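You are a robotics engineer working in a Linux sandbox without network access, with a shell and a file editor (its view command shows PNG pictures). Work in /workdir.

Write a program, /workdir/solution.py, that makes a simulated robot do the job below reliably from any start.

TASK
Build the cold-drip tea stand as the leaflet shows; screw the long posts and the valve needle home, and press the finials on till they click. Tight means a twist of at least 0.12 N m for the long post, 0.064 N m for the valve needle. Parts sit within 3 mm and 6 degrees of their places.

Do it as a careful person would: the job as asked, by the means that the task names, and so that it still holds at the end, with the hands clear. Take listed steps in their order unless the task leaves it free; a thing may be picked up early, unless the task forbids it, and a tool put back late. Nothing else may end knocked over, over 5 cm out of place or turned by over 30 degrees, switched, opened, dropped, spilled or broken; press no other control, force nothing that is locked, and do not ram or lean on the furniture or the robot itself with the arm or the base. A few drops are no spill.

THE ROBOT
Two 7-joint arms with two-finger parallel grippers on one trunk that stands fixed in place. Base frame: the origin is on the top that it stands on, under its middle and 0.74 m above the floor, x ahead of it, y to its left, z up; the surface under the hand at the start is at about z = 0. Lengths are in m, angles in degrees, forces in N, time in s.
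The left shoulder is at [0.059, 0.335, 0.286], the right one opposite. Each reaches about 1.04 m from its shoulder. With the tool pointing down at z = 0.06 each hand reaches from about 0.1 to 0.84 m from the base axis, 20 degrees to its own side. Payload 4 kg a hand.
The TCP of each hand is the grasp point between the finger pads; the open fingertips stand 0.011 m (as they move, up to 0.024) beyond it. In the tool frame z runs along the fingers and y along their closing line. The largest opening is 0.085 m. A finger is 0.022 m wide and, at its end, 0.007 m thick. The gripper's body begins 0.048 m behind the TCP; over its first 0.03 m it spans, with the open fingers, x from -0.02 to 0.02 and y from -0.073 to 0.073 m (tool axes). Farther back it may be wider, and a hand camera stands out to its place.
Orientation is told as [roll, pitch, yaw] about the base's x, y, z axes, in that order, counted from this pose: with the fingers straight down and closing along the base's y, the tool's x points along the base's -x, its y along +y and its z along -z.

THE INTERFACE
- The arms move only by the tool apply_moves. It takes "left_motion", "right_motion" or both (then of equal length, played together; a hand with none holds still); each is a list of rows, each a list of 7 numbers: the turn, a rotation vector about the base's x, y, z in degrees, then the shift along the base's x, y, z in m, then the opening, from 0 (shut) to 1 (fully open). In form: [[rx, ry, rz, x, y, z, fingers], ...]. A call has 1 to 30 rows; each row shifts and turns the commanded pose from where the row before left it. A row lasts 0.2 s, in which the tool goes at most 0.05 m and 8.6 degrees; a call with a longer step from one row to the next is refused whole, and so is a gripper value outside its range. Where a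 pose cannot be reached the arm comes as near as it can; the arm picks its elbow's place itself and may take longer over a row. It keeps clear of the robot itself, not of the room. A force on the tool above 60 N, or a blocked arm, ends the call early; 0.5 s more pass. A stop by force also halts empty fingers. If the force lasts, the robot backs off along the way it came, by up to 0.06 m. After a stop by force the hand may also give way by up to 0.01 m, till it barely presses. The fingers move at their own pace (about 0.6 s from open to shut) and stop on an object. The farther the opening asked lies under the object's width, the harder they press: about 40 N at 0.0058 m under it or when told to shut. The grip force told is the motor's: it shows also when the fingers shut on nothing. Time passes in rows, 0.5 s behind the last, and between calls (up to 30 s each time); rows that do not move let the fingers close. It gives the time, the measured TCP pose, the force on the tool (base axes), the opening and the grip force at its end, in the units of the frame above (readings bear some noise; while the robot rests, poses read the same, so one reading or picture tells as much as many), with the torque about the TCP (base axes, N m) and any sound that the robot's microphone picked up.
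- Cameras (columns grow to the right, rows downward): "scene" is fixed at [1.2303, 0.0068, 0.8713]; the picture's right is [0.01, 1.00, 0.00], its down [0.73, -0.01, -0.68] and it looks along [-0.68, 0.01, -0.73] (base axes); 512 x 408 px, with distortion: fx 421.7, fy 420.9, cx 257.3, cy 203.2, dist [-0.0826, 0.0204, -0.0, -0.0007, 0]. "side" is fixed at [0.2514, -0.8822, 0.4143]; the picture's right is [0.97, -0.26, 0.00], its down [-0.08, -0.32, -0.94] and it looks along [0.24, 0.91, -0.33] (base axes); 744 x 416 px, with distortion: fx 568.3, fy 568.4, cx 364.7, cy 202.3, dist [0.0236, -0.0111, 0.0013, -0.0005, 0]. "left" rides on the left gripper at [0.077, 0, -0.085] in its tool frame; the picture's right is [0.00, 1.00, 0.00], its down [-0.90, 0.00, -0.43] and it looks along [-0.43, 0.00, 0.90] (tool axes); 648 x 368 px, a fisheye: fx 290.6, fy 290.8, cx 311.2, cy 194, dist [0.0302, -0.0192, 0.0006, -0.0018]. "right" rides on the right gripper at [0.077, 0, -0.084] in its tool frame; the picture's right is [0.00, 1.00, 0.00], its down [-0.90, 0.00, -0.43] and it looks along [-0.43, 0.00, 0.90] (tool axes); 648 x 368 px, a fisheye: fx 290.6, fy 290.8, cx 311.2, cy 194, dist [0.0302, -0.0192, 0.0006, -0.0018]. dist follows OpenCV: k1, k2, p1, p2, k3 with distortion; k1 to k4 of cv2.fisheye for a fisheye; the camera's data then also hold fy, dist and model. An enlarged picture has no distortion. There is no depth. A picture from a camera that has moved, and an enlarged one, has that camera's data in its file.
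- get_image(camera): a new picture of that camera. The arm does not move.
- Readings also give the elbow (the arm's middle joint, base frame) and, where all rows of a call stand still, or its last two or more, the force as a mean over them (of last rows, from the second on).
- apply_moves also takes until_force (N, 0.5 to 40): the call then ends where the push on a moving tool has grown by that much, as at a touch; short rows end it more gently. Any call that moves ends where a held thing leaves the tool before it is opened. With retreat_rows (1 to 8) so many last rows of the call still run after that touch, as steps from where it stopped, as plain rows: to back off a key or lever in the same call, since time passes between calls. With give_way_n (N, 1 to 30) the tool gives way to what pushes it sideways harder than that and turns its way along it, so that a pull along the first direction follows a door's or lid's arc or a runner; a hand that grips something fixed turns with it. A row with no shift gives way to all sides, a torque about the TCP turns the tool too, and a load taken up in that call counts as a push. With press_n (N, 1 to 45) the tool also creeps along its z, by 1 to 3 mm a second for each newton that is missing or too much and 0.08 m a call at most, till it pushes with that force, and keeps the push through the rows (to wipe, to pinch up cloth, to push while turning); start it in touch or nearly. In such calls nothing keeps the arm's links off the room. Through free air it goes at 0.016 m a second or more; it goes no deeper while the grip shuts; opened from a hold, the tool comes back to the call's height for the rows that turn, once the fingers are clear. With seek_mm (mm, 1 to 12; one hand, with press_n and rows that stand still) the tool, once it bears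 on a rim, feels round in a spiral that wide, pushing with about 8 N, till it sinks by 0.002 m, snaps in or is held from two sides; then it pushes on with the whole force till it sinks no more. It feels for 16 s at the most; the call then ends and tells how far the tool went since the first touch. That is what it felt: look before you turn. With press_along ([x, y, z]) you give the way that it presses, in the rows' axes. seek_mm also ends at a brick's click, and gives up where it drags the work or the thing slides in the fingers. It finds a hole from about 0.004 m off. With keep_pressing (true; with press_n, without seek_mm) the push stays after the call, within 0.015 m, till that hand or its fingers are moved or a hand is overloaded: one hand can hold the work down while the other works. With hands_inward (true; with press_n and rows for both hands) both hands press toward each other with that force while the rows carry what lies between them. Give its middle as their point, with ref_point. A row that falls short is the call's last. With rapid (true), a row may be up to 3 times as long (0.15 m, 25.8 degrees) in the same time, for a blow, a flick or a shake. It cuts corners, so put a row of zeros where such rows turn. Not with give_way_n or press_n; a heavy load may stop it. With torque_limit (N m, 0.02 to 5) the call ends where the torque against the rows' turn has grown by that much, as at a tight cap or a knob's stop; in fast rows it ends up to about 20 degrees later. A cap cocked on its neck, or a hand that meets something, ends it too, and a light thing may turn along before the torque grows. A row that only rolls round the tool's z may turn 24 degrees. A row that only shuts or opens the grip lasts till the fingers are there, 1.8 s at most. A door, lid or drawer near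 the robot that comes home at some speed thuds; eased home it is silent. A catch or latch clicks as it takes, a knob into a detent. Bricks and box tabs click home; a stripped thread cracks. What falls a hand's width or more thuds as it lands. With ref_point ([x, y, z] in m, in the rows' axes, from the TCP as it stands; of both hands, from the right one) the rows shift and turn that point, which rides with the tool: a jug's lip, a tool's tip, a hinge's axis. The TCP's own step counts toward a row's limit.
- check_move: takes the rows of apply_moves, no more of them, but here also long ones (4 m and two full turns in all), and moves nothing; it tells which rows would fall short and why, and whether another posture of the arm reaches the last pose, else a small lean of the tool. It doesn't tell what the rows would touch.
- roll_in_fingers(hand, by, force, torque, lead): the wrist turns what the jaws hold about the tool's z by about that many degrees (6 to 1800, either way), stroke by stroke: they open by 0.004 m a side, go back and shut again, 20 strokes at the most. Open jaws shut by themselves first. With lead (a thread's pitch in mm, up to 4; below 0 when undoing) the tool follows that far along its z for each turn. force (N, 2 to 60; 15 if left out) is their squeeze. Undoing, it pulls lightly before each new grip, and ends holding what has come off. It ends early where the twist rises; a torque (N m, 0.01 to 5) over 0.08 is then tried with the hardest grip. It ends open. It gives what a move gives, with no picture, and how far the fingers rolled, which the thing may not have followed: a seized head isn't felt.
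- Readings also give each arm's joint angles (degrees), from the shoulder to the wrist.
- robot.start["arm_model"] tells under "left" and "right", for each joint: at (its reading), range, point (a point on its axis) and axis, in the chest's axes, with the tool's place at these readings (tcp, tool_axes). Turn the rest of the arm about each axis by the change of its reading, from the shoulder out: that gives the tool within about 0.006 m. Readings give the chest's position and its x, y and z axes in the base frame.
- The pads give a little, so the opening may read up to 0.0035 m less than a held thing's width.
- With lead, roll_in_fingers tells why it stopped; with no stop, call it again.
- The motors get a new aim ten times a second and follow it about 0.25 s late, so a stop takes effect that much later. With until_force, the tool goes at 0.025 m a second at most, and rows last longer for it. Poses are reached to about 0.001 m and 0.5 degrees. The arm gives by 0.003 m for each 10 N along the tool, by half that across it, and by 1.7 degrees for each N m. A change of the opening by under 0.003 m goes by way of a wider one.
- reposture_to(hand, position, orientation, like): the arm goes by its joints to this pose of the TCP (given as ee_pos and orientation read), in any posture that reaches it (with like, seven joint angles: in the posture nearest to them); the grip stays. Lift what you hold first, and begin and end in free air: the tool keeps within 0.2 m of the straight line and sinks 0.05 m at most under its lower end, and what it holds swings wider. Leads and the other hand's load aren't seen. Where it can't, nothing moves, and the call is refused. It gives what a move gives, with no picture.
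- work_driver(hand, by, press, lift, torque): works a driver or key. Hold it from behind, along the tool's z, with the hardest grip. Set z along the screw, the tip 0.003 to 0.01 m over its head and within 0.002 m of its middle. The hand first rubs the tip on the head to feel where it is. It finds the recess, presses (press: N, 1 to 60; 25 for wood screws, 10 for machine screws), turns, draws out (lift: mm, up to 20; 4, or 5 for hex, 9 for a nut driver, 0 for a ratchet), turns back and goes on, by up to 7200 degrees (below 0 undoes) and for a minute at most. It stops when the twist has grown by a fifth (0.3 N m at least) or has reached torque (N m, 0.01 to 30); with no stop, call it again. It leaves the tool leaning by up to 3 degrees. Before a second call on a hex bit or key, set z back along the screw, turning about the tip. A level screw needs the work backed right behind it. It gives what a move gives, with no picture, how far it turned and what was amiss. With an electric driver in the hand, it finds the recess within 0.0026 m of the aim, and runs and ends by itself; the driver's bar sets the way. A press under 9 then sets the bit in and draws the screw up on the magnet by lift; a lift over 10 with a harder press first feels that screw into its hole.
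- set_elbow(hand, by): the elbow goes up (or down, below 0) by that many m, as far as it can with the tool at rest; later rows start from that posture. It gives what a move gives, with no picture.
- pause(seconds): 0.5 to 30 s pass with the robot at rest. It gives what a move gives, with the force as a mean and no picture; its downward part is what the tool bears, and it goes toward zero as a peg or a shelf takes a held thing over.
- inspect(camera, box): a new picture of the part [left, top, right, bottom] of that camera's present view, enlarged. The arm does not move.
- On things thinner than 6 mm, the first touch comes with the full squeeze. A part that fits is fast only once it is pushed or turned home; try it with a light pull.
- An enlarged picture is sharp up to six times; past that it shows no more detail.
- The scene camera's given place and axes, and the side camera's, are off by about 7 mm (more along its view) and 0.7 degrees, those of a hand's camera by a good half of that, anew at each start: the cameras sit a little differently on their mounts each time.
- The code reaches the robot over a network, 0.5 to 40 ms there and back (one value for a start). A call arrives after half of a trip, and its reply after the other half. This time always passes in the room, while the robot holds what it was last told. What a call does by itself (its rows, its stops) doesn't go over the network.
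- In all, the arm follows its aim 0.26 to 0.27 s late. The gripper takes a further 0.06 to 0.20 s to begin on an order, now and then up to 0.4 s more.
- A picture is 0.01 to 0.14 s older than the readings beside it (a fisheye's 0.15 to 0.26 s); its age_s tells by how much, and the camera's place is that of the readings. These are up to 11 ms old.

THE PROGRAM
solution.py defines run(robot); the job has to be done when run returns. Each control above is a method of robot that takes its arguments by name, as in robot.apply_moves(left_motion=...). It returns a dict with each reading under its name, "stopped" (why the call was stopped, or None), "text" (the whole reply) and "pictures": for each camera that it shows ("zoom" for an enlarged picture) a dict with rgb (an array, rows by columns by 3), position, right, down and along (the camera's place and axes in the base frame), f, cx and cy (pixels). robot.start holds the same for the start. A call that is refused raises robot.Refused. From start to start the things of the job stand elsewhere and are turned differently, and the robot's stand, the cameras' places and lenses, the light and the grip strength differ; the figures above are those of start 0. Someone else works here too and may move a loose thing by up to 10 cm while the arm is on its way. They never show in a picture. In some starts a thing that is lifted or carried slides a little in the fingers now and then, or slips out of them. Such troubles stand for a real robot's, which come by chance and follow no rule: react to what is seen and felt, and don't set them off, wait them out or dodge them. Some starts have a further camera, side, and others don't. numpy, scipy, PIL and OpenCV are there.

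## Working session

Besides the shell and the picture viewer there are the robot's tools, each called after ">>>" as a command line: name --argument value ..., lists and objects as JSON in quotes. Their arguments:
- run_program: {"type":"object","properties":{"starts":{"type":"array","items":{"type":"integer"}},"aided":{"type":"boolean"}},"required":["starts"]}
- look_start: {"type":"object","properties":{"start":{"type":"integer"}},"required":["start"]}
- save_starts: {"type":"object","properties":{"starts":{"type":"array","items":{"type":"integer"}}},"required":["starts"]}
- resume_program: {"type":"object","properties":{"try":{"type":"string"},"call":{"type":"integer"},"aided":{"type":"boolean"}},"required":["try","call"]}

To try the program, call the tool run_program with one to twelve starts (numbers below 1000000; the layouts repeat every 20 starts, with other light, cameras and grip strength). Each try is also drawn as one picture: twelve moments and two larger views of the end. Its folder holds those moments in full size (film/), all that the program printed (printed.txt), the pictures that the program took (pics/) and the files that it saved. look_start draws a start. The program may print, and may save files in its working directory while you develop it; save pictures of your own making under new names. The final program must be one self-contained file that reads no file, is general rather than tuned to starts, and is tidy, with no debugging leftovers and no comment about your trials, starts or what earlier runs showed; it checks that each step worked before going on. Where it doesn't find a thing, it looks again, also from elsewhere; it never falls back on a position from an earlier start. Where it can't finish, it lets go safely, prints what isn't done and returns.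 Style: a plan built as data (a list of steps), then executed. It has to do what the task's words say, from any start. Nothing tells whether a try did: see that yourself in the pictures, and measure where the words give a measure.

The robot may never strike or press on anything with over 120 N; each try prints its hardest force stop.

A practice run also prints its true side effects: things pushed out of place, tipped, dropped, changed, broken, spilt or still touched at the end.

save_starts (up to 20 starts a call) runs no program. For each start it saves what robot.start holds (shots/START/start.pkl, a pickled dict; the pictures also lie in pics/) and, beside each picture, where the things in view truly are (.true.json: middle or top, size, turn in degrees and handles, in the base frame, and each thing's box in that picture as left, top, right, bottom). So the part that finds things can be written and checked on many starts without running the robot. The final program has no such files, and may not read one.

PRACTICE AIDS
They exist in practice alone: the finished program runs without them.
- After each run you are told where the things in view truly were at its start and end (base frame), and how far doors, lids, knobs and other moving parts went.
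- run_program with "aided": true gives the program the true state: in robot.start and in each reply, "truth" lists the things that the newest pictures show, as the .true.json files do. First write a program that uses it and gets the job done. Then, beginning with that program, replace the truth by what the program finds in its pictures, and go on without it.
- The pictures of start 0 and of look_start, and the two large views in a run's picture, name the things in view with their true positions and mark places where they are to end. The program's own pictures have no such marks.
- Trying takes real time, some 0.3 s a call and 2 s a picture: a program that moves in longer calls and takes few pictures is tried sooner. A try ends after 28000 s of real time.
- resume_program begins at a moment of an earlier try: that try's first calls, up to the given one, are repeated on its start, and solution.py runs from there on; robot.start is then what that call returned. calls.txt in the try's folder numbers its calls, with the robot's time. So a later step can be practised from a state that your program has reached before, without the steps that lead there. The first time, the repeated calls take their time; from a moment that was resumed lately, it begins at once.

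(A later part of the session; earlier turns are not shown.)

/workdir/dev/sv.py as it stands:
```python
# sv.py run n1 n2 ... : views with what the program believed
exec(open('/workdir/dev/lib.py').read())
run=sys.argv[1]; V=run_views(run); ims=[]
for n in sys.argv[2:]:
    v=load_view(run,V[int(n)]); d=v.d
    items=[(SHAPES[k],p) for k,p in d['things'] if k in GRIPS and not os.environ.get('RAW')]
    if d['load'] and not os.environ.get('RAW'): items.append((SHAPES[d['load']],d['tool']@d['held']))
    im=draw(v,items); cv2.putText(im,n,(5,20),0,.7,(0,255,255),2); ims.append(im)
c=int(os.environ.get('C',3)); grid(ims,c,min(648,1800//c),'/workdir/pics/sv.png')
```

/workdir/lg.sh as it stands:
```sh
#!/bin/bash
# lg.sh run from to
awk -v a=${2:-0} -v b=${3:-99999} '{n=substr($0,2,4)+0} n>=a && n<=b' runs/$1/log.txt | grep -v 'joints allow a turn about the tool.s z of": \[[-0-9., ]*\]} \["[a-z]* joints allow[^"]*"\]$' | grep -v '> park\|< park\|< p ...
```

```bash
cd /workdir && W=200 ./lg.sh 013_start0 60 135
```

```text
[ 61 92.3] apply L n25 d[-196.3 291.6 35.8] -> [471.2 453.2 391.6] [ -0.2 0.1 -163. ] w85.0 g0 F[-0.2 -0.6 0.8] Tz0.00 
[ 63 97.7] apply R n24 d[-234.1 320.6 -31.6] -> [ 235. -135.5 359.3] [ -0.1 -0.1 -19.9] w85.3 g0 F[ 0.1 0. -1. ] Tz-0.01 
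[ 64 97.7] look right [ 200. -120. 0.] r1000 dist439 f324
[ 66 99.9] apply R n8 d[260. 0. 0.] -> [ 494.5 -134.9 358.9] [ -0.1 -0.1 -20. ] w85.3 g0 F[-0.1 0.1 0.2] Tz-0.02 
[ 67 99.9] look right [ 460. -120. 0.] r1000 dist438 f324
[ 69 101.8] apply R n6 d[170.4 -29.2 -4.1] -> [ 665.8 -165.9 355.6] [ 9.2 -11.8 -20.8] w85.3 g0 F[-0.1 0. -0.3] Tz0.01 
[ 70 101.8] look right [ 720. -120. 0.] r1000 dist440 f324
[ 70 101.8] < take_stock = None cpu24.0
[ 70 101.8] plinth(484.2,52.6,8.5 h44.5)s0.61 tilt0
[ 70 101.8] shelf(431.9,-242.6,20.0 h44.5)s0.58 tilt0
[ 70 101.8] shelf(369.9,-181.2,20.0 h44.4)s0.57 tilt0
[ 70 101.8] dripper(556.5,208.0,10.0 h0.0)s0.70 tilt0
[ 70 101.8] spreader(674.1,53.9,10.0 h-0.0)s0.81 tilt0
[ 70 101.8] needle(770.5,223.8,10.0 z=(-0.000,-0.003,1.000) h0.1)s0.55 tilt0
[ 70 101.8] coaster(805.8,92.6,10.0 h0.2)s0.68 tilt0
[ 70 101.8] long post(200.3,-131.0,10.0 h0.2)s0.73 tilt0
[ 70 101.8] long post(250.7,-82.2,10.0 h-0.2)s0.71 tilt0
[ 70 101.8] beaker(548.8,-102.5,74.0 z=(-0.000,0.000,-1.000) h-0.4)s0.50 tilt180
[ 70 101.8] lid(724.9,386.7,0.0 h0.0)s0.60 tilt0
[ 70 101.8] short post(171.4,-101.9,10.0 h0.2)s0.62 tilt0
[ 70 101.8] short post(419.1,129.6,10.0 h-0.4)s0.54 tilt0
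[ 70 101.8] strainer(795.8,307.5,0.0 h-0.2)s0.62 tilt0
[ 70 101.8] tank(658.7,208.3,10.0 h0.2)s0.54 tilt0
[ 70 101.8] finial(254.5,-181.2,10.0 h-0.1)s0.51 tilt0
[ 70 101.8] finial(130.2,-158.8,-0.0 h-0.1)s0.50 tilt0
[ 70 101.8] < get_bearings = None cpu30.9
[ 70 101.8] > lay_plinth 
[ 70 101.8] < lay_plinth = None
[ 70 101.8] < carry_out = True cpu30.9
[ 70 101.8] > carry_out long post@75,16
[ 70 101.8] > fetch long post@75,16
[ 70 101.8] < choose_grasp [long post(200.3,-131.0,10.0 h0.2)s0.73,long post(250.7,-82.2,10.0 h-0.2)s0.71] [0] list24 0.029 = [right,long post(250.7,-82.2,10.0 h-0.2)s0.71,Grasp(t0 o40 held(0.0,0.0,91
[ 70 101.8] > pick right long post(250.7,-82.2,10.0 h-0.2)s0.71 Grasp(t0 o40 held(0.0,0.0,91.2 z=(0.000,0.000,-1.000) h180.0))
[ 72 118.6] apply R n15 d[-417.3 80.7 -189.7] -> [247.5 -83.6 165.5] [-0.1 -0.2 -0.2] w40.4 g0 F[-0.7 0.1 0.3] Tz0.01 
[ 73 118.6] look right [251. -82. 70.] r81 dist190 f749
[ 73 118.6] fit confirm q1.00 d [ 0.5 0.4 -0. ] rot [ 0. -0. 0.]
[ 73 118.6] < confirm right long post(250.7,-82.2,10.0 h-0.2)s0.71 = True
[ 73 118.6] truth long post [0.8 1.8 0. ] yaw 45.0 tilt 0 z [0.01, 0.13]
[ 74 121.9] apply R n13 d[ 2.7 0.8 -64.3] {'until_force': 4.0} -> [250.2 -83.6 100.7] [-0.1 0.4 -0.2] w40.4 g0 F[-0.9 0.1 -0.1] Tz-0.02 
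[ 75 123.2] apply R n2 d[0. 0. 0.] -> [250.2 -83.1 100.9] [ 0.2 0.4 -0.2] w22.2 g40 F[0.5 1.8 0.3] Tz-0.02 
[ 76 125.6] apply R n9 d[ 0. 0. 65.] -> [249.9 -82.8 166.6] [ 0. 0.1 -0.1] w22.2 g40 F[ 0.2 0. -1.2] Tz0.01 
[ 76 125.6] > insert right long post@75,16
[ 78 129.7] apply R n17 d[315.4 159.3 -21.8] -> [564.4 76.2 144.3] [ 0.2 0.8 -45.4] w22.2 g40 F[ 0. 0.1 -0.7] Tz0.01 
[ 79 129.7] look right [538. 105. 101.] r110 dist127 f326
[ 79 129.7] fit measure_load q0.84 d [-0.7 -1. 0.2] rot [-0.1 0. -0. ]
[ 79 129.7] held (-0.8,-1.4,90.7 z=(0.008,0.005,-1.000) h180.0)
[ 79 129.7] truth long post [1.3 0.4 0.4] yaw 0.0 tilt 1 z [0.053, 0.174]
[ 79 129.7] fit measure_stand q0.93 d [-0.3 -0.5 -0.2] rot [ 0. -0. -0.3]
[ 79 129.7] < measure_seat view79 long post@75,16 [[.,(563.4,75.8,53.6 z=(0.005,-0.004,1.000) h-45.4)]] = (535.6,105.4,26.0 h44.3)
[ 80 132.1] apply R n9 d[-29.5 29.6 1.3] {'until_force': 4.0} -> [535.8 105.7 145.1] [ 0.2 0.8 -45.4] w22.2 g40 F[-0.7 -0.2 0.2] Tz0.03 
[ 81 133.3] apply R n3 d[ 0.3 0.4 -12.4] {'until_force': 4.0} -> [535.9 105.9 133.3] [ 0.7 0.4 -45.4] w22.2 g40 F[ 0.5 0.2 -1.1] Tz-0.01 
[ 82 135.8] apply R n9 d[ 0. 0. -16.] {'until_force': 4.0} -> [536.5 106.5 121. ] [ 0.5 0.4 -45.4] w22.2 g39 F[ 1.7 1.2 -0.3] Tz-0.02 STOP  9 (right hand)
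[ 82 135.8] < insert = (535.6,105.4,30.0 h-45.4)
[ 82 135.8] > screw_home right long post@75,16
[ 83 199.0] roll_ R n1 d[0 0 0] {'by': 1800, 'torque': 0.2, 'lead': 1.0} -> [536.8 106.4 118.1] [-0.4 -0.5 44.6] w32.2 g0 F[-0.4 0.7 0.1] Tz0.00 
[ 83 199.0] extra {'fingers rolled': 990.0, 'strokes': 6} ['fingers rolled: 990.0', 'strokes: 6']
[ 84 202.1] apply R n13 d[0. 0. 0.] -> [537.6 107.1 118. ] [ -0.1 0.2 134.7] w32.2 g0 F[0. 0.1 0.8] Tz-0.01 
[ 85 251.4] roll_ R n1 d[0 0 0] {'by': 1800, 'torque': 0.2, 'lead': 1.0} -> [536.6 105.5 117.2] [ 0.3 1.1 -134.7] w32.2 g0 F[-0.3 0.9 -0.1] Tz-0.01 STOP the twist at the wrist rose to the torque asked
[ 85 251.4] extra {'fingers rolled': 441.0, 'strokes': 5} ['fingers rolled: 441.0', 'strokes: 5']
[ 85 251.4] < screw_home = None
[ 86 252.6] apply R n2 d[0. 0. 0.] -> [536.6 105.5 117.2] [ 0.3 1.1 -134.7] w44.5 g0 F[-0.2 0.4 -0.5] Tz0.00 
[ 87 254.7] apply R n8 d[ 0. 0. 60.] -> [536.5 105.4 178. ] [ 0.2 1.1 -134.7] w44.5 g0 F[-1.1 -0.8 0.8] Tz-0.01 
[ 89 255.8] apply R n2 d[-28.1 -28.4 0. ] -> [508.1 77.2 177.1] [ 0.3 1.2 -134.7] w44.5 g0 F[-0.7 -0.5 0.1] Tz0.00 
[ 90 255.8] look right [536. 105. 86.] r110 dist174 f448
[ 90 255.8] fit measure_stand q0.87 d [-0. 0.1 -0. ] rot [-0. 0. -0.2]
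[ 90 255.8] < measure_seat view90 long post@75,16 [[.,(535.6,105.4,26.0 h-45.4)]] = (536.7,106.3,26.0 h44.1)
[ 90 255.8] fit check_fit q1.00 d [-0.5 0.1 -0.3] rot [-0.3 0.3 0. ]
[ 90 255.8] < check_fit right long post@75,16 long post(535.6,105.4,26.0 h-45.4)s0.87 = True
[ 90 255.8] truth long post [ 0.3 -0.3 0. ] yaw 5.0 tilt 0 z [0.026, 0.146]
[ 90 255.8] < carry_out = True
[ 90 255.8] > carry_out long post@-75,16
[ 90 255.8] > fetch long post@-75,16
[ 90 255.8] < choose_grasp [long post(200.3,-131.0,10.0 h0.2)s0.73] [0] list24 0.029 = [left,long post(200.3,-131.0,10.0 h0.2)s0.73,Grasp(t0 o40 held(0.0,0.0,91.2 z=(0.000,0.000,-1.000) h180.0))]
[ 90 255.8] > pick left long post(200.3,-131.0,10.0 h0.2)s0.73 Grasp(t0 o40 held(0.0,0.0,91.2 z=(0.000,0.000,-1.000) h180.0))
[ 92 259.9] apply R n16 d[ -36.8 -531.4 214.4] -> [ 470.8 -453.3 391.1] [ -0.3 0.1 163.3] w44.5 g0 F[ 0.2 -0.2 0.8] Tz-0.02 
[ 94 264.7] apply L n21 d[-271.4 -585.5 -225.5] -> [ 199.3 -130.9 167. ] [ -0.4 -0.1 149.9] w40.4 g0 F[-0.2 -0.9 1. ] Tz0.01 
[ 95 264.7] look left [ 200. -131. 70.] r81 dist199 f742
[ 95 264.7] fit confirm q0.94 d [ 0.5 -0.5 -0. ] rot [ 0. -0. -0.1]
[ 95 264.7] < confirm left long post(200.3,-131.0,10.0 h0.2)s0.73 = True
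[ 95 264.7] truth long post [0.2 1.4 0. ] yaw 45.0 tilt 0 z [0.01, 0.13]
[ 96 268.4] apply L n15 d[ 2.5 -1.5 -65.8] {'until_force': 4.0} -> [ 201.2 -133.3 101.3] [ 0. 0.1 150. ] w40.4 g0 F[ 0.1 -0.4 0.2] Tz0.02 
[ 97 269.7] apply L n2 d[0. 0. 0.] -> [ 201.3 -133. 102. ] [ -0.2 0.1 150.5] w21.3 g40 F[0.1 1.4 0.1] Tz0.01 
[ 98 272.1] apply L n9 d[ 0. 0. 65.] -> [ 200.9 -133.4 167.1] [ 0. 0.1 150.5] w21.3 g40 F[ 0.2 0.2 -1.1] Tz-0.04 
[ 98 272.1] > insert left long post@-75,16
[ 100 275.7] apply L n15 d[192.6 154.7 -19.2] -> [392.8 21.3 147.1] [ 0.1 0.4 149.6] w21.3 g40 F[-0.1 -0.5 0.4] Tz-0.02 
[ 101 275.7] look left [429. 2. 103.] r110 dist136 f328
[ 101 275.7] fit measure_load q0.85 d [-0.6 -0.1 -0.2] rot [0.4 0.1 0. ]
[ 101 275.7] held (-0.5,0.5,92.2 z=(0.007,0.001,-1.000) h-179.6)
[ 101 275.7] truth long post [-0.6 1.3 0.1] yaw 44.0 tilt 1 z [0.055, 0.175]
[ 101 275.7] fit measure_stand q0.80 d [ 0.1 -0.1 -0.2] rot [-0. 0. 0.5]
[ 101 275.7] < measure_seat view101 long post@-75,16 [[.,(392.6,20.6,54.9 z=(0.000,0.001,1.000) h149.2)]] = (430.5,-1.5,26.0 h44.5)
[ 102 278.2] apply L n9 d[ 36.4 -23.2 0.2] {'until_force': 4.0} -> [430.6 -2.2 148. ] [ 0. 0.3 149.6] w21.3 g40 F[ 0.6 -0.8 0. ] Tz-0.02 
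[ 103 279.3] apply L n3 d[ 0.1 1.3 -13.8] {'until_force': 4.0} -> [429.9 -1.2 134.2] [ 0.5 0.6 149.6] w21.3 g40 F[ 0.8 -0.1 -1.4] Tz-0.01 
[ 104 281.5] apply L n9 d[ 0. 0. -16.] {'until_force': 4.0} -> [431.3 -0.4 122.1] [ 0.3 0.7 149.6] w21.3 g40 F[ 1.7 0.1 -2. ] Tz0.00 STOP  8 (left hand)
[ 104 281.5] < insert = (430.5,-1.5,30.0 h149.2)
[ 104 281.5] > screw_home left long post@-75,16
[ 105 344.1] roll_ L n1 d[0 0 0] {'by': 1800, 'torque': 0.2, 'lead': 1.0} -> [430.4 0.9 120.1] [ -0.5 -0.1 -70.3] w32.4 g0 F[0.1 0.2 0.2] Tz-0.01 
[ 105 344.1] extra {'fingers rolled': 940.0, 'strokes': 6} ['fingers rolled: 940.0', 'strokes: 6']
[ 106 347.3] apply L n13 d[0. 0. 0.] -> [430.7 0.8 120. ] [-0.2 0.2 19.7] w32.4 g0 F[ 0.1 -0.9 0.3] Tz-0.01 
[ 107 399.5] roll_ L n1 d[0 0 0] {'by': 1800, 'torque': 0.2, 'lead': 1.0} -> [430.7 -0.6 118.4] [ 0.3 0.2 116.1] w32.4 g0 F[0.5 0.3 0.7] Tz0.00 STOP the twist at the wrist rose to the torque asked for
[ 107 399.5] extra {'fingers rolled': 488.0, 'strokes': 6} ['fingers rolled: 488.0', 'strokes: 6']
[ 107 399.5] < screw_home = None
[ 108 400.9] apply L n2 d[0. 0. 0.] -> [430.7 -0.6 118.4] [ 0.3 0.2 116.1] w44.4 g0 F[0.3 0. 0. ] Tz0.00 
[ 109 403.0] apply L n8 d[ 0. 0. 60.] -> [430.6 -0.1 179.2] [ 0.3 0.2 116.1] w44.4 g0 F[-1.5 0.7 0. ] Tz0.01 
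[ 111 404.0] apply L n2 d[-17.6 35.9 0. ] -> [412.5 36.2 178.7] [ 0.2 0.3 116.1] w44.4 g0 F[ 0.8 0.3 -0.6] Tz-0.03 
[ 112 404.0] look left [431. -1. 86.] r110 dist182 f449
[ 112 404.0] fit measure_stand q0.91 d [-0.5 -0.2 -0. ] rot [ 0. -0. -0.1]
[ 112 404.0] < measure_seat view112 long post@-75,16 [[.,(430.5,-1.5,26.0 h149.2)]] = (429.9,-1.6,26.0 h44.5)
[ 112 404.0] fit check_fit q0.96 d [-0.1 0.1 -0.1] rot [ 0.5 -0.1 -0. ]
[ 112 404.0] < check_fit left long post@-75,16 long post(430.5,-1.5,26.0 h149.2)s0.81 = True
[ 112 404.0] truth long post [0.1 1.6 0. ] yaw 46.0 tilt 0 z [0.026, 0.146]
[ 112 404.0] < carry_out = True
[ 112 404.0] > carry_out coaster@0,16
[ 112 404.0] > fetch coaster@0,16
[ 112 404.0] < choose_grasp [coaster(805.8,92.6,10.0 h0.2)s0.68] list7 list24 0.020 = None
[ 112 404.0] > reposition coaster(805.8,92.6,10.0 h0.2)s0.68
[ 112 404.0] < choose_grasp [coaster(805.8,92.6,10.0 h0.2)s0.68] list15 list144 0.040 = [left,coaster(805.8,92.6,10.0 h0.2)s0.68,Grasp(t20 o76 held(-10.5,0.0,24.5 z=(0.342,0.000,-0.940) h180.0))] cpu2
[ 112 404.0] > pick left coaster(805.8,92.6,10.0 h0.2)s0.68 Grasp(t20 o76 held(-10.5,0.0,24.5 z=(0.342,0.000,-0.940) h180.0))
[ 114 410.5] apply L n14 d[394.1 56.9 -76.8] -> [807.5 93.6 101.3] [ 0. 20.1 165.2] w76.8 g0 F[-0.1 0. 0.3] Tz0.00 
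[ 115 410.5] look left [806. 93. 16.] r50 dist199 f1228
[ 115 410.5] fit confirm q1.00 d [ 0.5 -0.4 0.1] rot [ 0. 0. -0.]
[ 115 410.5] < confirm left coaster(805.8,92.6,10.0 h0.2)s0.68 = True
[ 115 410.5] truth cork coaster [-0.3 1.8 -0.1] yaw 104.0 tilt 0 z [0.01, 0.022]
[ 116 413.9] apply L n14 d[ -2.8 -0.8 -64.7] {'until_force': 4.0} -> [803.6 91.9 37.5] [ 0. 20.1 165.2] w76.8 g0 F[-1.1 -0.8 0.8] Tz-0.06 
[ 117 415.3] apply L n2 d[0. 0. 0.] -> [803.3 91.8 38.3] [ 0. 19.8 165.2] w57.6 g39 F[-1. 0.6 -0.5] Tz-0.02 
[ 118 417.6] apply L n9 d[ 0. 0. 65.] -> [803.9 92. 102.5] [ 0. 19.8 165.2] w57.6 g40 F[ 0.2 -0.7 -0.6] Tz0.01 
[ 118 417.6] > set_down left list144
[ 120 422.7] apply L n21 d[-498. -143.1 -23.4] -> [305.8 -50.3 79.2] [ 0.1 19.7 -164.9] w57.6 g40 F[-0.7 -0.6 1.4] Tz0.00 
[ 121 422.7] look left [305. -50. 57.] r50 dist138 f790
[ 121 422.7] fit measure_load q0.99 d [-0.1 -1.4 0. ] rot [-0.2 0.6 -0. ]
[ 121 422.7] held (-10.3,1.3,26.3 z=(0.349,-0.001,-0.937) h180.0)
[ 121 422.7] truth cork coaster [-0.4 0.8 -0. ] yaw 135.0 tilt 1 z [0.051, 0.064]
[ 122 426.6] apply L n16 d[ 38.4 11.6 -32. ] {'until_force': 4.0} -> [344.9 -39.2 47.4] [ 0.1 20.2 -164.9] w57.6 g39 F[ 0. -0.1 0. ] Tz0.01 
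[ 123 428.5] apply L n9 d[ 0. 0. -16.] {'until_force': 3} -> [344.8 -39.4 38. ] [ 0.2 20.2 -164.9] w57.6 g39 F[1.7 0.5 1.3] Tz-0.04 STOP  7 (left hand)
[ 124 429.9] apply L n2 d[0. 0. 0.] -> [344.8 -39.4 38. ] [ 0.2 20.2 -164.9] w70.2 g0 F[0.1 0. 0.2] Tz-0.02 
[ 125 432.1] apply L n8 d[ 0. 0. 65.] -> [344.6 -39.6 103.9] [ 0.2 20.2 -164.9] w70.2 g0 F[-0.2 0.5 -0.2] Tz0.01 
[ 125 432.1] < set_down = None
[ 125 432.1] < reposition = None cpu2.5
[ 125 432.1] < choose_grasp [coaster(344.7,-40.7,10.0 h-165.0)s0.57] list7 list24 0.020 = [left,coaster(344.7,-40.7,10.0 h-165.0)s0.57,Grasp(t0 o76 held(-0.5,0.0,23.8 z=(0.000,0.000,-1.000) h180.0))] 
[ 125 432.1] > pick left coaster(344.7,-40.7,10.0 h-165.0)s0.57 Grasp(t0 o76 held(-0.5,0.0,23.8 z=(0.000,0.000,-1.000) h180.0))
[ 127 436.7] apply L n8 d[ 0.4 -1.5 -4.2] -> [345.2 -40.6 99. ] [ -0.4 0.1 164.9] w76.2 g0 F[0.4 0.7 0.3] Tz0.04 
[ 128 436.7] look left [345. -41. 16.] r50 dist187 f1183
[ 128 436.7] fit confirm q0.99 d [ 0.3 0.2 -0.1] rot [ 0. -0. 0.]
[ 128 436.7] < confirm left coaster(344.7,-40.7,10.0 h-165.0)s0.57 = False
[ 128 436.7] truth cork coaster [-0.7 0.7 0. ] yaw 135.0 tilt 0 z [0.01, 0.022]
[ 128 436.7] > study left coaster(344.7,-40.7,10.0 h-165.0)s0.23
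[ 130 438.0] apply L n3 d[-39.1 10.5 32.2] -> [305.9 -30.2 131. ] [ -0.3 0.2 164.9] w76.2 g0 F[-1. 0.7 0.6] Tz-0.03 
[ 131 438.0] look left [345. -41. 16.] r70 dist204 f842
[ 133 440.7] apply L n10 d[ 15.7 -43.1 0. ] -> [321.9 -73.6 130.4] [ -0.2 0.2 -125. ] w76.2 g0 F[-0.1 -0.4 -0.1] Tz-0.01 
[ 134 440.7] look left [345. -41. 16.] r70 dist204 f839
```

```bash
cd /workdir && W=210 ./lg.sh 014_start0 37 46; grep -A4 "press_n" runs/01[345]_start0/log.txt | grep "apply" | cut -c1-220 | sed 's/  */ /g' | head -70; grep -h "fit check_fit\|< check_fit\|fit measure_load" runs/01[35]_start0/log.txt | sed 's/  */ /g' | cut -c1-100
```

```text
[ 38 813.2] apply L n18 d[243.7 275.2 162.7] -> [502. 93.3 264.8] [ 0.2 0.4 -165.4] w21.8 g40 F[0.5 0.3 0. ] Tz-0.02 
[ 39 813.2] look left [538. 105. 237.] r110 dist122 f324
[ 39 813.2] fit measure_load q0.84 d [ 0.1 -0.3 -0.2] rot [-0. 0. -0.]
[ 39 813.2] held (-0.4,0.3,26.6 z=(0.004,0.000,-1.000) h-179.9)
[ 39 813.2] truth brass finial [ 1.2 0.1 -0.2] yaw -145.0 tilt 0 z [0.238, 0.259]
[ 39 813.2] fit measure_stand q0.86 d [-1.1 -0.1 -0. ] rot [ 0. -0. -0.2]
[ 39 813.2] fit measure_seat q0.91 d [ 0.1 -0. -0. ] rot [-0. 0. -0.]
[ 39 813.2] < measure_seat view39 finial@75,206 [[.,(501.9,92.9,238.2 z=(-0.004,0.003,1.000) h-165.5)]] = (536.7,104.2,216.0 h44.0)
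[ 40 815.6] apply L n8 d[37.7 9.8 0.2] {'until_force': 4.0} -> [538.1 103.2 264.1] [ 0.2 0.4 -165.4] w21.8 g39 F[ 0.1 -0.8 -1.1] Tz0.01 
[ 41 816.5] apply L n2 d[-1.2 1.4 -9.5] {'until_force': 4.0} -> [536.1 104.8 255.1] [ 0.2 0.4 -165.4] w21.8 g40 F[-0.1 0.9 -0.4] Tz0.02 
[ 42 819.0] apply L n9 d[ 0.4 -0.1 -16.2] {'until_force': 4.0} -> [536.5 104.7 243. ] [ -0.1 0.3 -165.4] w21.8 g39 F[-0.9 1.3 -0.6] Tz-0.01 STOP  9 (left hand)
[ 42 819.0] extra {'heard': 'snap'} ['heard: snap']
[ 42 819.0] < insert = (536.7,104.2,216.0 h-165.5)
[ 43 820.5] apply L n5 d[0. 0. 0.] {'press_n': 25} -> [538.6 103.7 242.4] [ 0.4 1.1 -165.4] w21.8 g40 F[-1.5 2.3 23.2] Tz-0.04 
[ 44 822.3] apply L n2 d[0. 0. 0.] -> [538.3 103.5 241.6] [ 0.3 1.1 -165.4] w33.8 g0 F[-0.3 -0.2 0.1] Tz0.00 
[ 45 824.5] apply L n8 d[ 0. 0. 60.] -> [536.1 104.4 286.6] [ 0.1 0.2 -165.4] w33.8 g0 F[ 0.4 0.6 -0.1] Tz0.01 
[ 45 824.5] SAY finial: the left arm did not get through (it fell short)
[ 45 824.5] > fetch finial@75,206
[ 45 824.5] < choose_grasp [finial(536.7,104.2,216.0 h-165.5)s0.86] list7 list24 0.022 = [left,finial(536.7,104.2,216.0 h-165.5)s0.86,Grasp(t0 o40 held(0.0,0.0,26.7 z=(0.000,0.000,-1.000) h180.0))]
[ 45 824.5] > pick left finial(536.7,104.2,216.0 h-165.5)s0.86 Grasp(t0 o40 held(0.0,0.0,26.7 z=(0.000,0.000,-1.000) h180.0))
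runs/013_start0/log.txt:[ 314 719.6] apply L n5 d[0. 0. 0.] {'press_n': 8} -> [536.5 104.5 196.9] [ -0.2 0.3 164.6] w21.5 g40 F[ 0.5 1.7 -0.6] Tz-0.02 
runs/013_start0/log.txt-[ 315 720.8] apply L n2 d[0. 0. 0.] -> [536.7 103.6 198. ] [ -0.2 0.3 164.6] w33.2 g0 F[ 0.5 -0.1 0.2] Tz0.00 
runs/013_start0/log.txt:[ 332 743.4] apply L n5 d[0. 0. 0.] {'press_n': 8} -> [429.6 -1.6 203.2] [ 0.1 0.6 179.5] w21.9 g40 F[-1.2 2.9 7.4] Tz0.02 
runs/013_start0/log.txt:[ 333 746.9] apply L n5 d[0. 0. 0.] {'press_n': 10, 'seek_mm': 4} -> [428.5 0.5 194.9] [ 1.1 1.6 179.4] w21.9 g40 F[1.7 0.1 1.7] Tz0.01 STOP stopped in row 5 (left hand): it sank and bea
runs/013_start0/log.txt-[ 334 748.0] apply L n2 d[0. 0. 0.] -> [428.5 0.6 194.8] [ 1.1 1.6 179.4] w34.3 g0 F[0.4 0.1 0.8] Tz0.01 
runs/013_start0/log.txt:[ 351 773.4] apply L n5 d[0. 0. 0.] {'press_n': 8} -> [480.6 53.2 235.1] [ 0.1 1.7 -133.1] w58.1 g39 F[-0.9 -0.1 4.3] Tz0.00 
runs/013_start0/log.txt:[ 352 790.1] apply L n5 d[0. 0. 0.] {'press_n': 10, 'seek_mm': 4} -> [481.2 52.4 232.8] [ 0.1 1.4 -133. ] w58.1 g40 F[-1. -0.2 6.8] Tz-0.01 
runs/013_start0/log.txt-[ 353 791.9] apply L n6 d[-0.9 1.4 22.7] -> [479.7 54.6 250.2] [ 0. 0.7 -133.3] w58.1 g39 F[-0.2 0.6 -1.2] Tz0.00 
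runs/013_start0/log.txt:[ 360 799.9] apply L n5 d[0. 0. 0.] {'press_n': 8} -> [488.3 50.5 237. ] [ -0.1 -4.6 -132.2] w58.1 g39 F[0.1 0.3 5. ] Tz-0.02 
runs/013_start0/log.txt:[ 361 816.6] apply L n5 d[0. 0. 0.] {'press_n': 10, 'seek_mm': 4} -> [489.3 50. 232.5] [ 0. -3.3 -132.7] w58.1 g40 F[-1.1 0.4 6.9] Tz0.00 
runs/013_start0/log.txt-[ 362 818.4] apply L n6 d[-2.1 0.5 23. ] -> [486.9 50.8 249.9] [ -0.4 -3.7 -131.1] w58.1 g40 F[-1.1 -0.3 -1.3] Tz0.04 
runs/013_start0/log.txt:[ 369 826.9] apply L n5 d[0. 0. 0.] {'press_n': 8} -> [486.3 49.8 232.1] [ 0.5 -1.4 -132.6] w58.1 g40 F[0.4 0.2 8.1] Tz0.01 
runs/013_start0/log.txt:[ 370 843.6] apply L n5 d[0. 0. 0.] {'press_n': 10, 'seek_mm': 4} -> [486.7 48.5 232.1] [ 0.3 -1. -131.2] w58.1 g39 F[0.8 0.4 9.5] Tz-0.04 
runs/013_start0/log.txt-[ 371 845.4] apply L n6 d[-0.3 1.8 22.8] -> [484.4 50.7 250.6] [ -0.1 -0.6 -133.3] w58.1 g40 F[-0.2 0.8 0.5] Tz0.01 
runs/013_start0/log.txt:[ 378 854.0] apply L n5 d[0. 0. 0.] {'press_n': 8} -> [485.6 49.3 231.4] [ 0.1 2.6 -132.8] w58.1 g40 F[-0.3 -0.1 5.7] Tz-0.03 
runs/013_start0/log.txt:[ 379 870.8] apply L n5 d[0. 0. 0.] {'press_n': 10, 'seek_mm': 4} -> [485.5 49.6 231.4] [ 0.3 3.1 -131.2] w58.1 g39 F[0.5 0.3 8.3] Tz-0.12 
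runs/013_start0/log.txt-[ 380 872.5] apply L n6 d[ 0.1 -0.3 23.6] -> [485.4 48.8 249.8] [ -0.3 3. -133.3] w58.1 g38 F[-0.5 0.7 0.4] Tz0.00 
runs/013_start0/log.txt:[ 387 880.9] apply L n5 d[0. 0. 0.] {'press_n': 8} -> [485.4 47.7 230.8] [ 0.4 7.9 -132.5] w58.1 g40 F[-0.3 -0.3 3.2] Tz0.05 
runs/013_start0/log.txt:[ 388 897.9] apply L n5 d[0. 0. 0.] {'press_n': 10, 'seek_mm': 4} -> [485.1 48.2 230.3] [ 0.7 8.5 -132.3] w58.1 g39 F[ 0.9 -1. 7. ] Tz0.02 
runs/013_start0/log.txt-[ 389 899.7] apply L n6 d[-0.3 -0.4 23.9] -> [484. 48.3 249.3] [ 0.1 8.9 -132.4] w58.1 g39 F[-0.1 1. -0.1] Tz-0.02 
runs/014_start0/log.txt:[ 43 820.5] apply L n5 d[0. 0. 0.] {'press_n': 25} -> [538.6 103.7 242.4] [ 0.4 1.1 -165.4] w21.8 g40 F[-1.5 2.3 23.2] Tz-0.04 
runs/014_start0/log.txt-[ 44 822.3] apply L n2 d[0. 0. 0.] -> [538.3 103.5 241.6] [ 0.3 1.1 -165.4] w33.8 g0 F[-0.3 -0.2 0.1] Tz0.00 
runs/014_start0/log.txt-[ 45 824.5] apply L n8 d[ 0. 0. 60.] -> [536.1 104.4 286.6] [ 0.1 0.2 -165.4] w33.8 g0 F[ 0.4 0.6 -0.1] Tz0.01 
runs/014_start0/log.txt:[ 58 842.1] apply L n5 d[0. 0. 0.] {'press_n': 25} -> [537.1 104.4 241.5] [ 0.4 0.7 -165.9] w21.9 g39 F[-2.3 1.1 23.7] Tz-0.02 
runs/014_start0/log.txt-[ 59 844.1] apply L n2 d[0. 0. 0.] -> [536.5 104.7 241.5] [ 0.4 0.7 -165.9] w33.9 g0 F[ 0. -0.2 0.9] Tz-0.02 
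runs/014_start0/log.txt-[ 60 846.3] apply L n8 d[ 0. 0. 60.] -> [535.3 105.2 285.3] [ 0.1 0.1 -165.9] w33.9 g0 F[ 0.4 -0.4 0.7] Tz-0.01 
runs/014_start0/log.txt:[ 318 1338.8] apply L n5 d[0. 0. 0.] {'press_n': 8} -> [538.3 103.5 261.4] [ 0. -0.1 148.8] w21.1 g40 F[0.1 1.3 7.2] Tz0.02 
runs/014_start0/log.txt:[ 319 1355.6] apply L n5 d[0. 0. 0.] {'press_n': 10, 'seek_mm': 4} -> [539.9 103.3 261.3] [ 0.4 0. 148.2] w21.1 g40 F[-0.1 0.7 7.9] Tz0.01 
runs/014_start0/log.txt-[ 320 1356.6] apply L n2 d[-2.8 0. 2.7] -> [536.9 103.8 261.1] [ 0. -0.1 149. ] w21.1 g40 F[-0.1 -0.3 2.2] Tz-0.01 
runs/015_start0/log.txt:[ 110 929.0] apply L n5 d[0. 0. 0.] {'press_n': 5} -> [482.3 49.3 320.2] [ 0.5 11.4 179.4] w17.0 g40 F[-0.5 0.4 5.1] Tz0.02 
runs/015_start0/log.txt-[ 111 930.6] apply L n2 d[0. 0. 0.] -> [482.2 49.4 320.1] [ 0.5 11.4 179.4] w29.0 g0 F[-0.5 0.1 0. ] Tz0.04 
runs/015_start0/log.txt-[ 112 932.8] apply L n8 d[ 0. 0. 65.] -> [482.4 49.6 382.8] [ 0.6 11.4 179.4] w29.0 g0 F[-0.2 -0.1 -0.1] Tz0.03 
runs/015_start0/log.txt-[ 114 933.8] apply L n2 d[-40. 0.4 0. ] -> [442.4 50.1 382.5] [ 0.5 11.4 179.4] w29.0 g0 F[0.2 0.4 0.7] Tz-0.01 
runs/015_start0/log.txt:[ 155 1216.6] apply L n5 d[0. 0. 0.] {'press_n': 8} -> [484. 49.8 310.3] [-0.5 1.1 59.2] w55.5 g40 F[ 1.3 -0.6 7.1] Tz0.00 
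runs/015_start0/log.txt:[ 156 1221.3] apply L n5 d[0. 0. 0.] {'press_n': 10, 'seek_mm': 4} -> [485.8 48.5 305.3] [ 1.3 0.4 59.3] w55.5 g40 F[-0.4 0.7 1.3] Tz-0.03 STOP stopped in row 5 (left hand): it sank and be
runs/015_start0/log.txt-[ 157 1222.5] apply L n2 d[0. 0. 0.] -> [485.8 48.6 305.2] [ 1.3 0.4 59.3] w67.6 g0 F[ 0.9 0.2 -0.4] Tz-0.01 
runs/015_start0/log.txt-[ 158 1224.6] apply L n8 d[ 0. 0. 66.] -> [485.8 48.5 371.3] [ 1.3 0.4 59.3] w67.6 g0 F[-0.1 -0.6 0.2] Tz0.00 
[ 79 129.7] fit measure_load q0.84 d [-0.7 -1. 0.2] rot [-0.1 0. -0. ]
[ 90 255.8] fit check_fit q1.00 d [-0.5 0.1 -0.3] rot [-0.3 0.3 0. ]
[ 90 255.8] < check_fit right long post@75,16 long post(535.6,105.4,26.0 z=(-0.000,0.000,1.000) h-45
[ 101 275.7] fit measure_load q0.85 d [-0.6 -0.1 -0.2] rot [0.4 0.1 0. ]
[ 112 404.0] fit check_fit q0.96 d [-0.1 0.1 -0.1] rot [ 0.5 -0.1 -0. ]
[ 112 404.0] < check_fit left long post@-75,16 long post(430.5,-1.5,26.0 z=(-0.000,-0.000,1.000) h14
[ 121 422.7] fit measure_load q0.99 d [-0.1 -1.4 0. ] rot [-0.2 0.6 -0. ]
[ 147 467.1] fit measure_load q0.93 d [ 0.4 0.2 -0.4] rot [-0.2 0.9 0. ]
[ 155 475.6] fit check_fit q0.77 d [0.2 0.2 0.2] rot [ 0.2 -1.3 0. ]
[ 155 475.6] < check_fit left coaster@0,16 coaster(482.3,53.1,26.0 z=(-0.000,-0.000,1.000) h-0.8)s0.
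[ 175 506.1] fit measure_load q0.96 d [-1.3 0.1 -0.2] rot [-0.3 -0. -0. ]
[ 183 515.0] fit check_fit q0.93 d [-0.6 -1.1 -0.4] rot [-0.3 0.1 0. ]
[ 183 515.0] < check_fit right beaker@0,28 beaker(481.5,53.3,38.0 z=(0.000,0.000,1.000) h-105.6)s0.6
[ 192 531.2] fit measure_load q0.86 d [-0.7 1.1 -3. ] rot [-0.5 0.7 -0.3]
[ 200 542.6] fit check_fit q0.97 d [ 0.4 -0.2 -0.8] rot [-0.2 0.7 -0.1]
[ 200 542.6] < check_fit right shelf@0,116 shelf(482.7,53.0,126.0 z=(-0.000,0.000,1.000) h-136.0)s0.
[ 211 560.3] fit measure_load q0.90 d [ 0.9 -1.2 -0.5] rot [0.1 0.4 0. ]
[ 219 572.8] fit check_fit q0.86 d [ 0.3 -0.1 -0.2] rot [0.6 0.6 0. ]
[ 219 572.8] < check_fit left dripper@0,102 dripper(484.3,50.3,112.0 z=(-0.000,0.000,1.000) h-166.3)
[ 228 590.1] fit measure_load q0.89 d [ 1. -1.2 -0.6] rot [-0.1 -0.2 -0. ]
[ 236 603.5] fit check_fit q0.95 d [ 0.7 -1.6 0.1] rot [-0.3 -1. 0. ]
[ 236 603.5] < check_fit left strainer@0,115.5 strainer(485.0,49.8,125.5 z=(-0.000,0.000,1.000) h-16
[ 276 662.2] fit measure_load q0.46 d [ 0.4 -0.4 -0.5] rot [-0.1 -0.3 -0. ]
[ 284 672.8] fit check_fit q0.33 d [ 0.1 -0.1 0. ] rot [ 0.1 -0.2 0. ]
[ 284 672.8] < check_fit left spreader@0,154 spreader(484.3,49.1,164.0 z=(0.000,-0.000,1.000) h164.5
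[ 293 683.5] fit measure_load q0.45 d [-0.4 -0.2 0.3] rot [ 0. 0.4 -0. ]
[ 301 694.2] fit check_fit q0.53 d [ 0.1 -0.4 0.1] rot [0.2 0.3 0. ]
[ 301 694.2] < check_fit left spreader@0,154 spreader(484.2,48.4,164.0 z=(-0.000,-0.000,1.000) h164.
[ 310 711.0] fit measure_load q0.72 d [-0.7 -0.8 0.5] rot [-0. 0.2 0. ]
[ 319 723.9] fit check_fit q0.97 d [-0.1 0.5 -0.2] rot [0.6 0.4 0. ]
[ 319 723.9] < check_fit left short post@75,126 short post(536.7,102.8,136.0 z=(0.000,0.000,1.000) h
[ 328 736.2] fit measure_load q0.51 d [-0.2 -0.3 0.1] rot [0.3 0.2 0. ]
[ 338 751.2] fit check_fit q0.39 d [-0.1 -0.1 -0. ] rot [ 0.3 0.4 -0. ]
[ 338 751.2] < check_fit left short post@-75,126 short post(430.7,-2.9,136.0 z=(-0.000,0.000,1.000) 
[ 347 766.2] fit measure_load q0.96 d [ 1.3 -0.7 0.5] rot [-0.6 0.7 -0.1]
[ 356 793.3] fit measure_load q0.92 d [ 0.6 -0.1 -0.1] rot [ 3.1 -3.3 -0.3]
[ 365 819.8] fit measure_load q0.59 d [-0.3 -0.2 0.7] rot [-2.1 1.9 -0. ]
[ 374 846.8] fit measure_load q0.66 d [ 0. -0.1 -0.1] rot [-2.8 2.7 0. ]
[ 383 873.9] fit measure_load q0.91 d [0. 0.2 0.7] rot [-4.1 4. -0. ]
[ 9 765.9] fit measure_load q0.94 d [ 0.1 -0.1 0.5] rot [-0. -0. -0.1]
[ 17 777.6] fit check_fit q1.00 d [ 0.1 -0.2 0.6] rot [-0.2 0.3 0.1]
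[ 17 777.6] < check_fit left shelf@0,196 shelf(484.0,52.0,206.0 z=(0.000,0.000,1.000) h-135.7)s0.73 
[ 39 813.6] fit measure_load q1.00 d [-0.1 -0.2 -0.4] rot [-0.1 0.2 0. ]
[ 47 823.9] fit check_fit q0.93 d [ 0.2 -0.1 -0.1] rot [0. 0.6 0. ]
[ 47 823.9] < check_fit left finial@75,206 finial(536.4,104.4,216.0 z=(-0.000,-0.000,1.000) h-165.5)
[ 70 863.6] fit measure_load q0.74 d [-0.3 -0.2 0.2] rot [-0. 0.1 0. ]
[ 78 874.0] fit check_fit q1.00 d [-0.3 -0.3 -0.1] rot [-0.4 0.7 0. ]
[ 78 874.0] < check_fit left finial@-75,206 finial(431.0,-1.0,216.0 z=(-0.000,0.000,1.000) h-150.6)s
[ 87 890.3] fit measure_load q0.82 d [0.4 0.4 1.4] rot [0.4 0.3 0. ]
[ 95 901.2] fit check_fit q0.87 d [ 0. -1.2 0.9] rot [ 0.1 0.5 -0. ]
[ 95 901.2] < check_fit left tank@0,197 tank(483.7,51.4,207.0 z=(-0.000,0.000,1.000) h-150.5)s0.67 =
[ 104 918.1] fit measure_load q0.95 d [-1.9 0.5 -0.4] rot [0.4 1.3 0. ]
[ 151 1208.4] fit measure_load q0.90 d [-0.1 -1.1 0. ] rot [ 0.6 -0.4 -0. ]
[ 161 1225.6] fit check_fit q0.97 d [0.7 0.2 0.1] rot [ 0.4 -0.3 0. ]
[ 161 1225.6] < check_fit left lid@0,266 lid(483.7,50.5,276.0 z=(0.000,0.000,1.000) h59.1)s0.70 = Tr
```

```bash
cd /workdir && grep "^probe\|^open\|^stroke\|^tight\|^back" runs/016_start0/log.txt | cut -c1-130; grep -h "fall short" runs/01*/log.txt | head -3 | cut -c1-500
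```

```text
open 946.3 [484.   50.6 313.3] [-0.1, 0.1, 178.8] q7 -41.9 w 0.0279 F [0.0, -0.3, -0.1] T [-0.04, -0.01, -0.01] None None
probe 947.3 [483.9  51.5 313.5] [-0.1, 0.1, -170.8] q7 -51.2 w 0.0279 F [0.5, 1.2, -0.1] T [-0.01, 0.04, 0.01] None None
back 949.0 [482.6  50.3 314.3] [-0.1, -0.2, -81.9] q7 -113.5 w 0.0279 F [-0.1, 0.6, -0.2] T [0.01, 0.01, -0.01] None None
stroke 958.5 [483.5  50.5 312.8] [-0.3, -0.2, -2.1] q7 141.2 w 0.0176 F [-1.1, 0.5, 9.3] T [0.06, 0.14, -0.01] None None
open 963.9 [483.1  51.4 306.5] [-0.3, 0.2, -2.1] q7 141.3 w 0.028 F [0.7, 0.2, -0.2] T [0.0, 0.01, 0.01] None None
probe 964.8 [483.1  51.2 306.2] [-0.3, 0.2, 7.6] q7 132.5 w 0.028 F [-0.1, 0.8, 0.5] T [0.01, -0.02, 0.0] None None
back 969.7 [483.2  50.4 305.2] [0.0, 0.2, -79.4] q7 -103.2 w 0.028 F [-0.1, 0.2, 0.4] T [0.0, -0.01, 0.02] None None
stroke 979.3 [483.8  50.9 304.4] [-0.5, -0.1, 0.3] q7 146.6 w 0.0173 F [-0.5, 0.3, 7.6] T [0.07, -0.03, 0.0] None None
open 984.6 [483.3  51.1 300. ] [-0.2, 0.1, 0.3] q7 146.5 w 0.0282 F [0.2, 0.0, 5.8] T [0.09, 0.0, 0.02] None None
probe 985.5 [484.   51.8 299.9] [0.0, -0.2, 10.4] q7 136.9 w 0.0282 F [-0.5, 1.3, 4.1] T [0.05, 0.02, -0.07] None None
back 990.6 [483.8  51.3 299.8] [0.1, -0.3, -72.7] q7 -112.7 w 0.0282 F [0.5, 1.6, 4.4] T [0.0, 0.01, -0.06] None None
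stroke 1000.2 [483.6  50.8 296.9] [-0.3, 0.0, 7.2] q7 137.5 w 0.0175 F [0.2, 1.1, 9.2] T [-0.04, 0.2, 0.02] None None
open 1005.5 [483.2  50.4 293.7] [-0.3, -0.3, 7.1] q7 137.4 w 0.0282 F [0.4, -0.2, 4.5] T [0.01, 0.01, -0.02] None None
probe 1006.5 [483.   50.4 292.4] [-0.4, -0.1, 17.1] q7 128.2 w 0.0282 F [-0.1, 0.2, 3.6] T [0.01, -0.02, -0.02] None None
back 1011.4 [483.3  50.3 291.2] [0.0, -0.2, -74.6] q7 -110.6 w 0.0282 F [0.6, 0.5, 2.7] T [-0.01, 0.07, -0.01] None None
stroke 1020.1 [484.1  49.6 290.7] [-0.4, 0.0, 47.8] q7 100.5 w 0.017 F [-1.0, 0.1, 0.7] T [0.01, 0.03, 0.0] None stopped in row 27
open 1025.4 [484.   49.4 291. ] [-0.5, 0.0, 47.7] q7 100.5 w 0.0276 F [-0.5, 0.2, 0.7] T [-0.05, -0.01, 0.01] None None
probe 1026.4 [484.   49.4 291. ] [-0.5, 0.0, 57.6] q7 91.2 w 0.0276 F [0.2, 0.9, 0.5] T [0.02, -0.01, -0.03] None None
back 1030.7 [484.2  49.1 291. ] [-0.3, -0.1, -71.1] q7 -113.4 w 0.0276 F [-0.2, 0.7, 0.2] T [0.03, 0.02, 0.01] None None
tight 0.09 1033.9 [484.2  48.9 291.3] [-0.3, -0.1, -72.6] q7 -112.4 w 0.0176 F [-0.1, -0.7, 0.5] T [0.02, 0.0, -0.02] None stopped
open 1041.3 [484.4  49.1 291.6] [-0.2, -0.2, -72.6] q7 -112.4 w 0.0276 F [0.1, 0.9, 0.7] T [-0.03, 0.02, 0.0] None None
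probe 1042.2 [484.4  49.2 291.6] [-0.2, -0.2, -62.5] q7 -121.4 w 0.0276 F [1.5, -0.3, -0.4] T [-0.02, 0.02, 0.0] None None
back 1043.1 [484.2  48.9 291.5] [-0.1, -0.3, -43.8] q7 -135.0 w 0.0276 F [-0.1, -0.1, 2.2] T [0.0, -0.05, -0.03] None None
tight 0.12 1047.0 [484.6  49.4 291.5] [-0.1, -0.4, -50.8] q7 -128.9 w 0.0172 F [-1.6, -0.3, 1.1] T [0.0, 0.02, -0.01] None stopped
open 1054.4 [484.6  49.2 291.8] [-0.1, -0.3, -50.7] q7 -129.0 w 0.0272 F [-0.8, -0.1, 0.8] T [0.04, 0.04, 0.04] None None
probe 1055.4 [484.3  49.2 291.8] [-0.1, -0.3, -40.5] q7 -138.3 w 0.0272 F [-0.7, 0.7, -0.5] T [0.0, 0.0, 0.04] None None
back 1056.1 [484.3  49.1 291.8] [-0.1, -0.3, -39.2] q7 -139.5 w 0.0272 F [-0.1, -0.4, 0.9] T [-0.01, 0.0, 0.0] None None
tight 0.15 1067.0 [485.8  49.9 291.6] [-0.1, -0.5, -113.8] q7 -74.2 w 0.0176 F [-0.7, -0.3, 8.7] T [-0.08, 0.05, 0.05] None None
open 1074.4 [485.3  50.  288.4] [-0.3, -0.3, -113.8] q7 -74.2 w 0.0273 F [0.5, 0.5, 4.8] T [0.01, -0.04, -0.01] None None
```

```bash
cd /workdir && C=3 python3 dev/sv.py 013_start0 270 276 284 301 328 338
```

```text
(no output)
```

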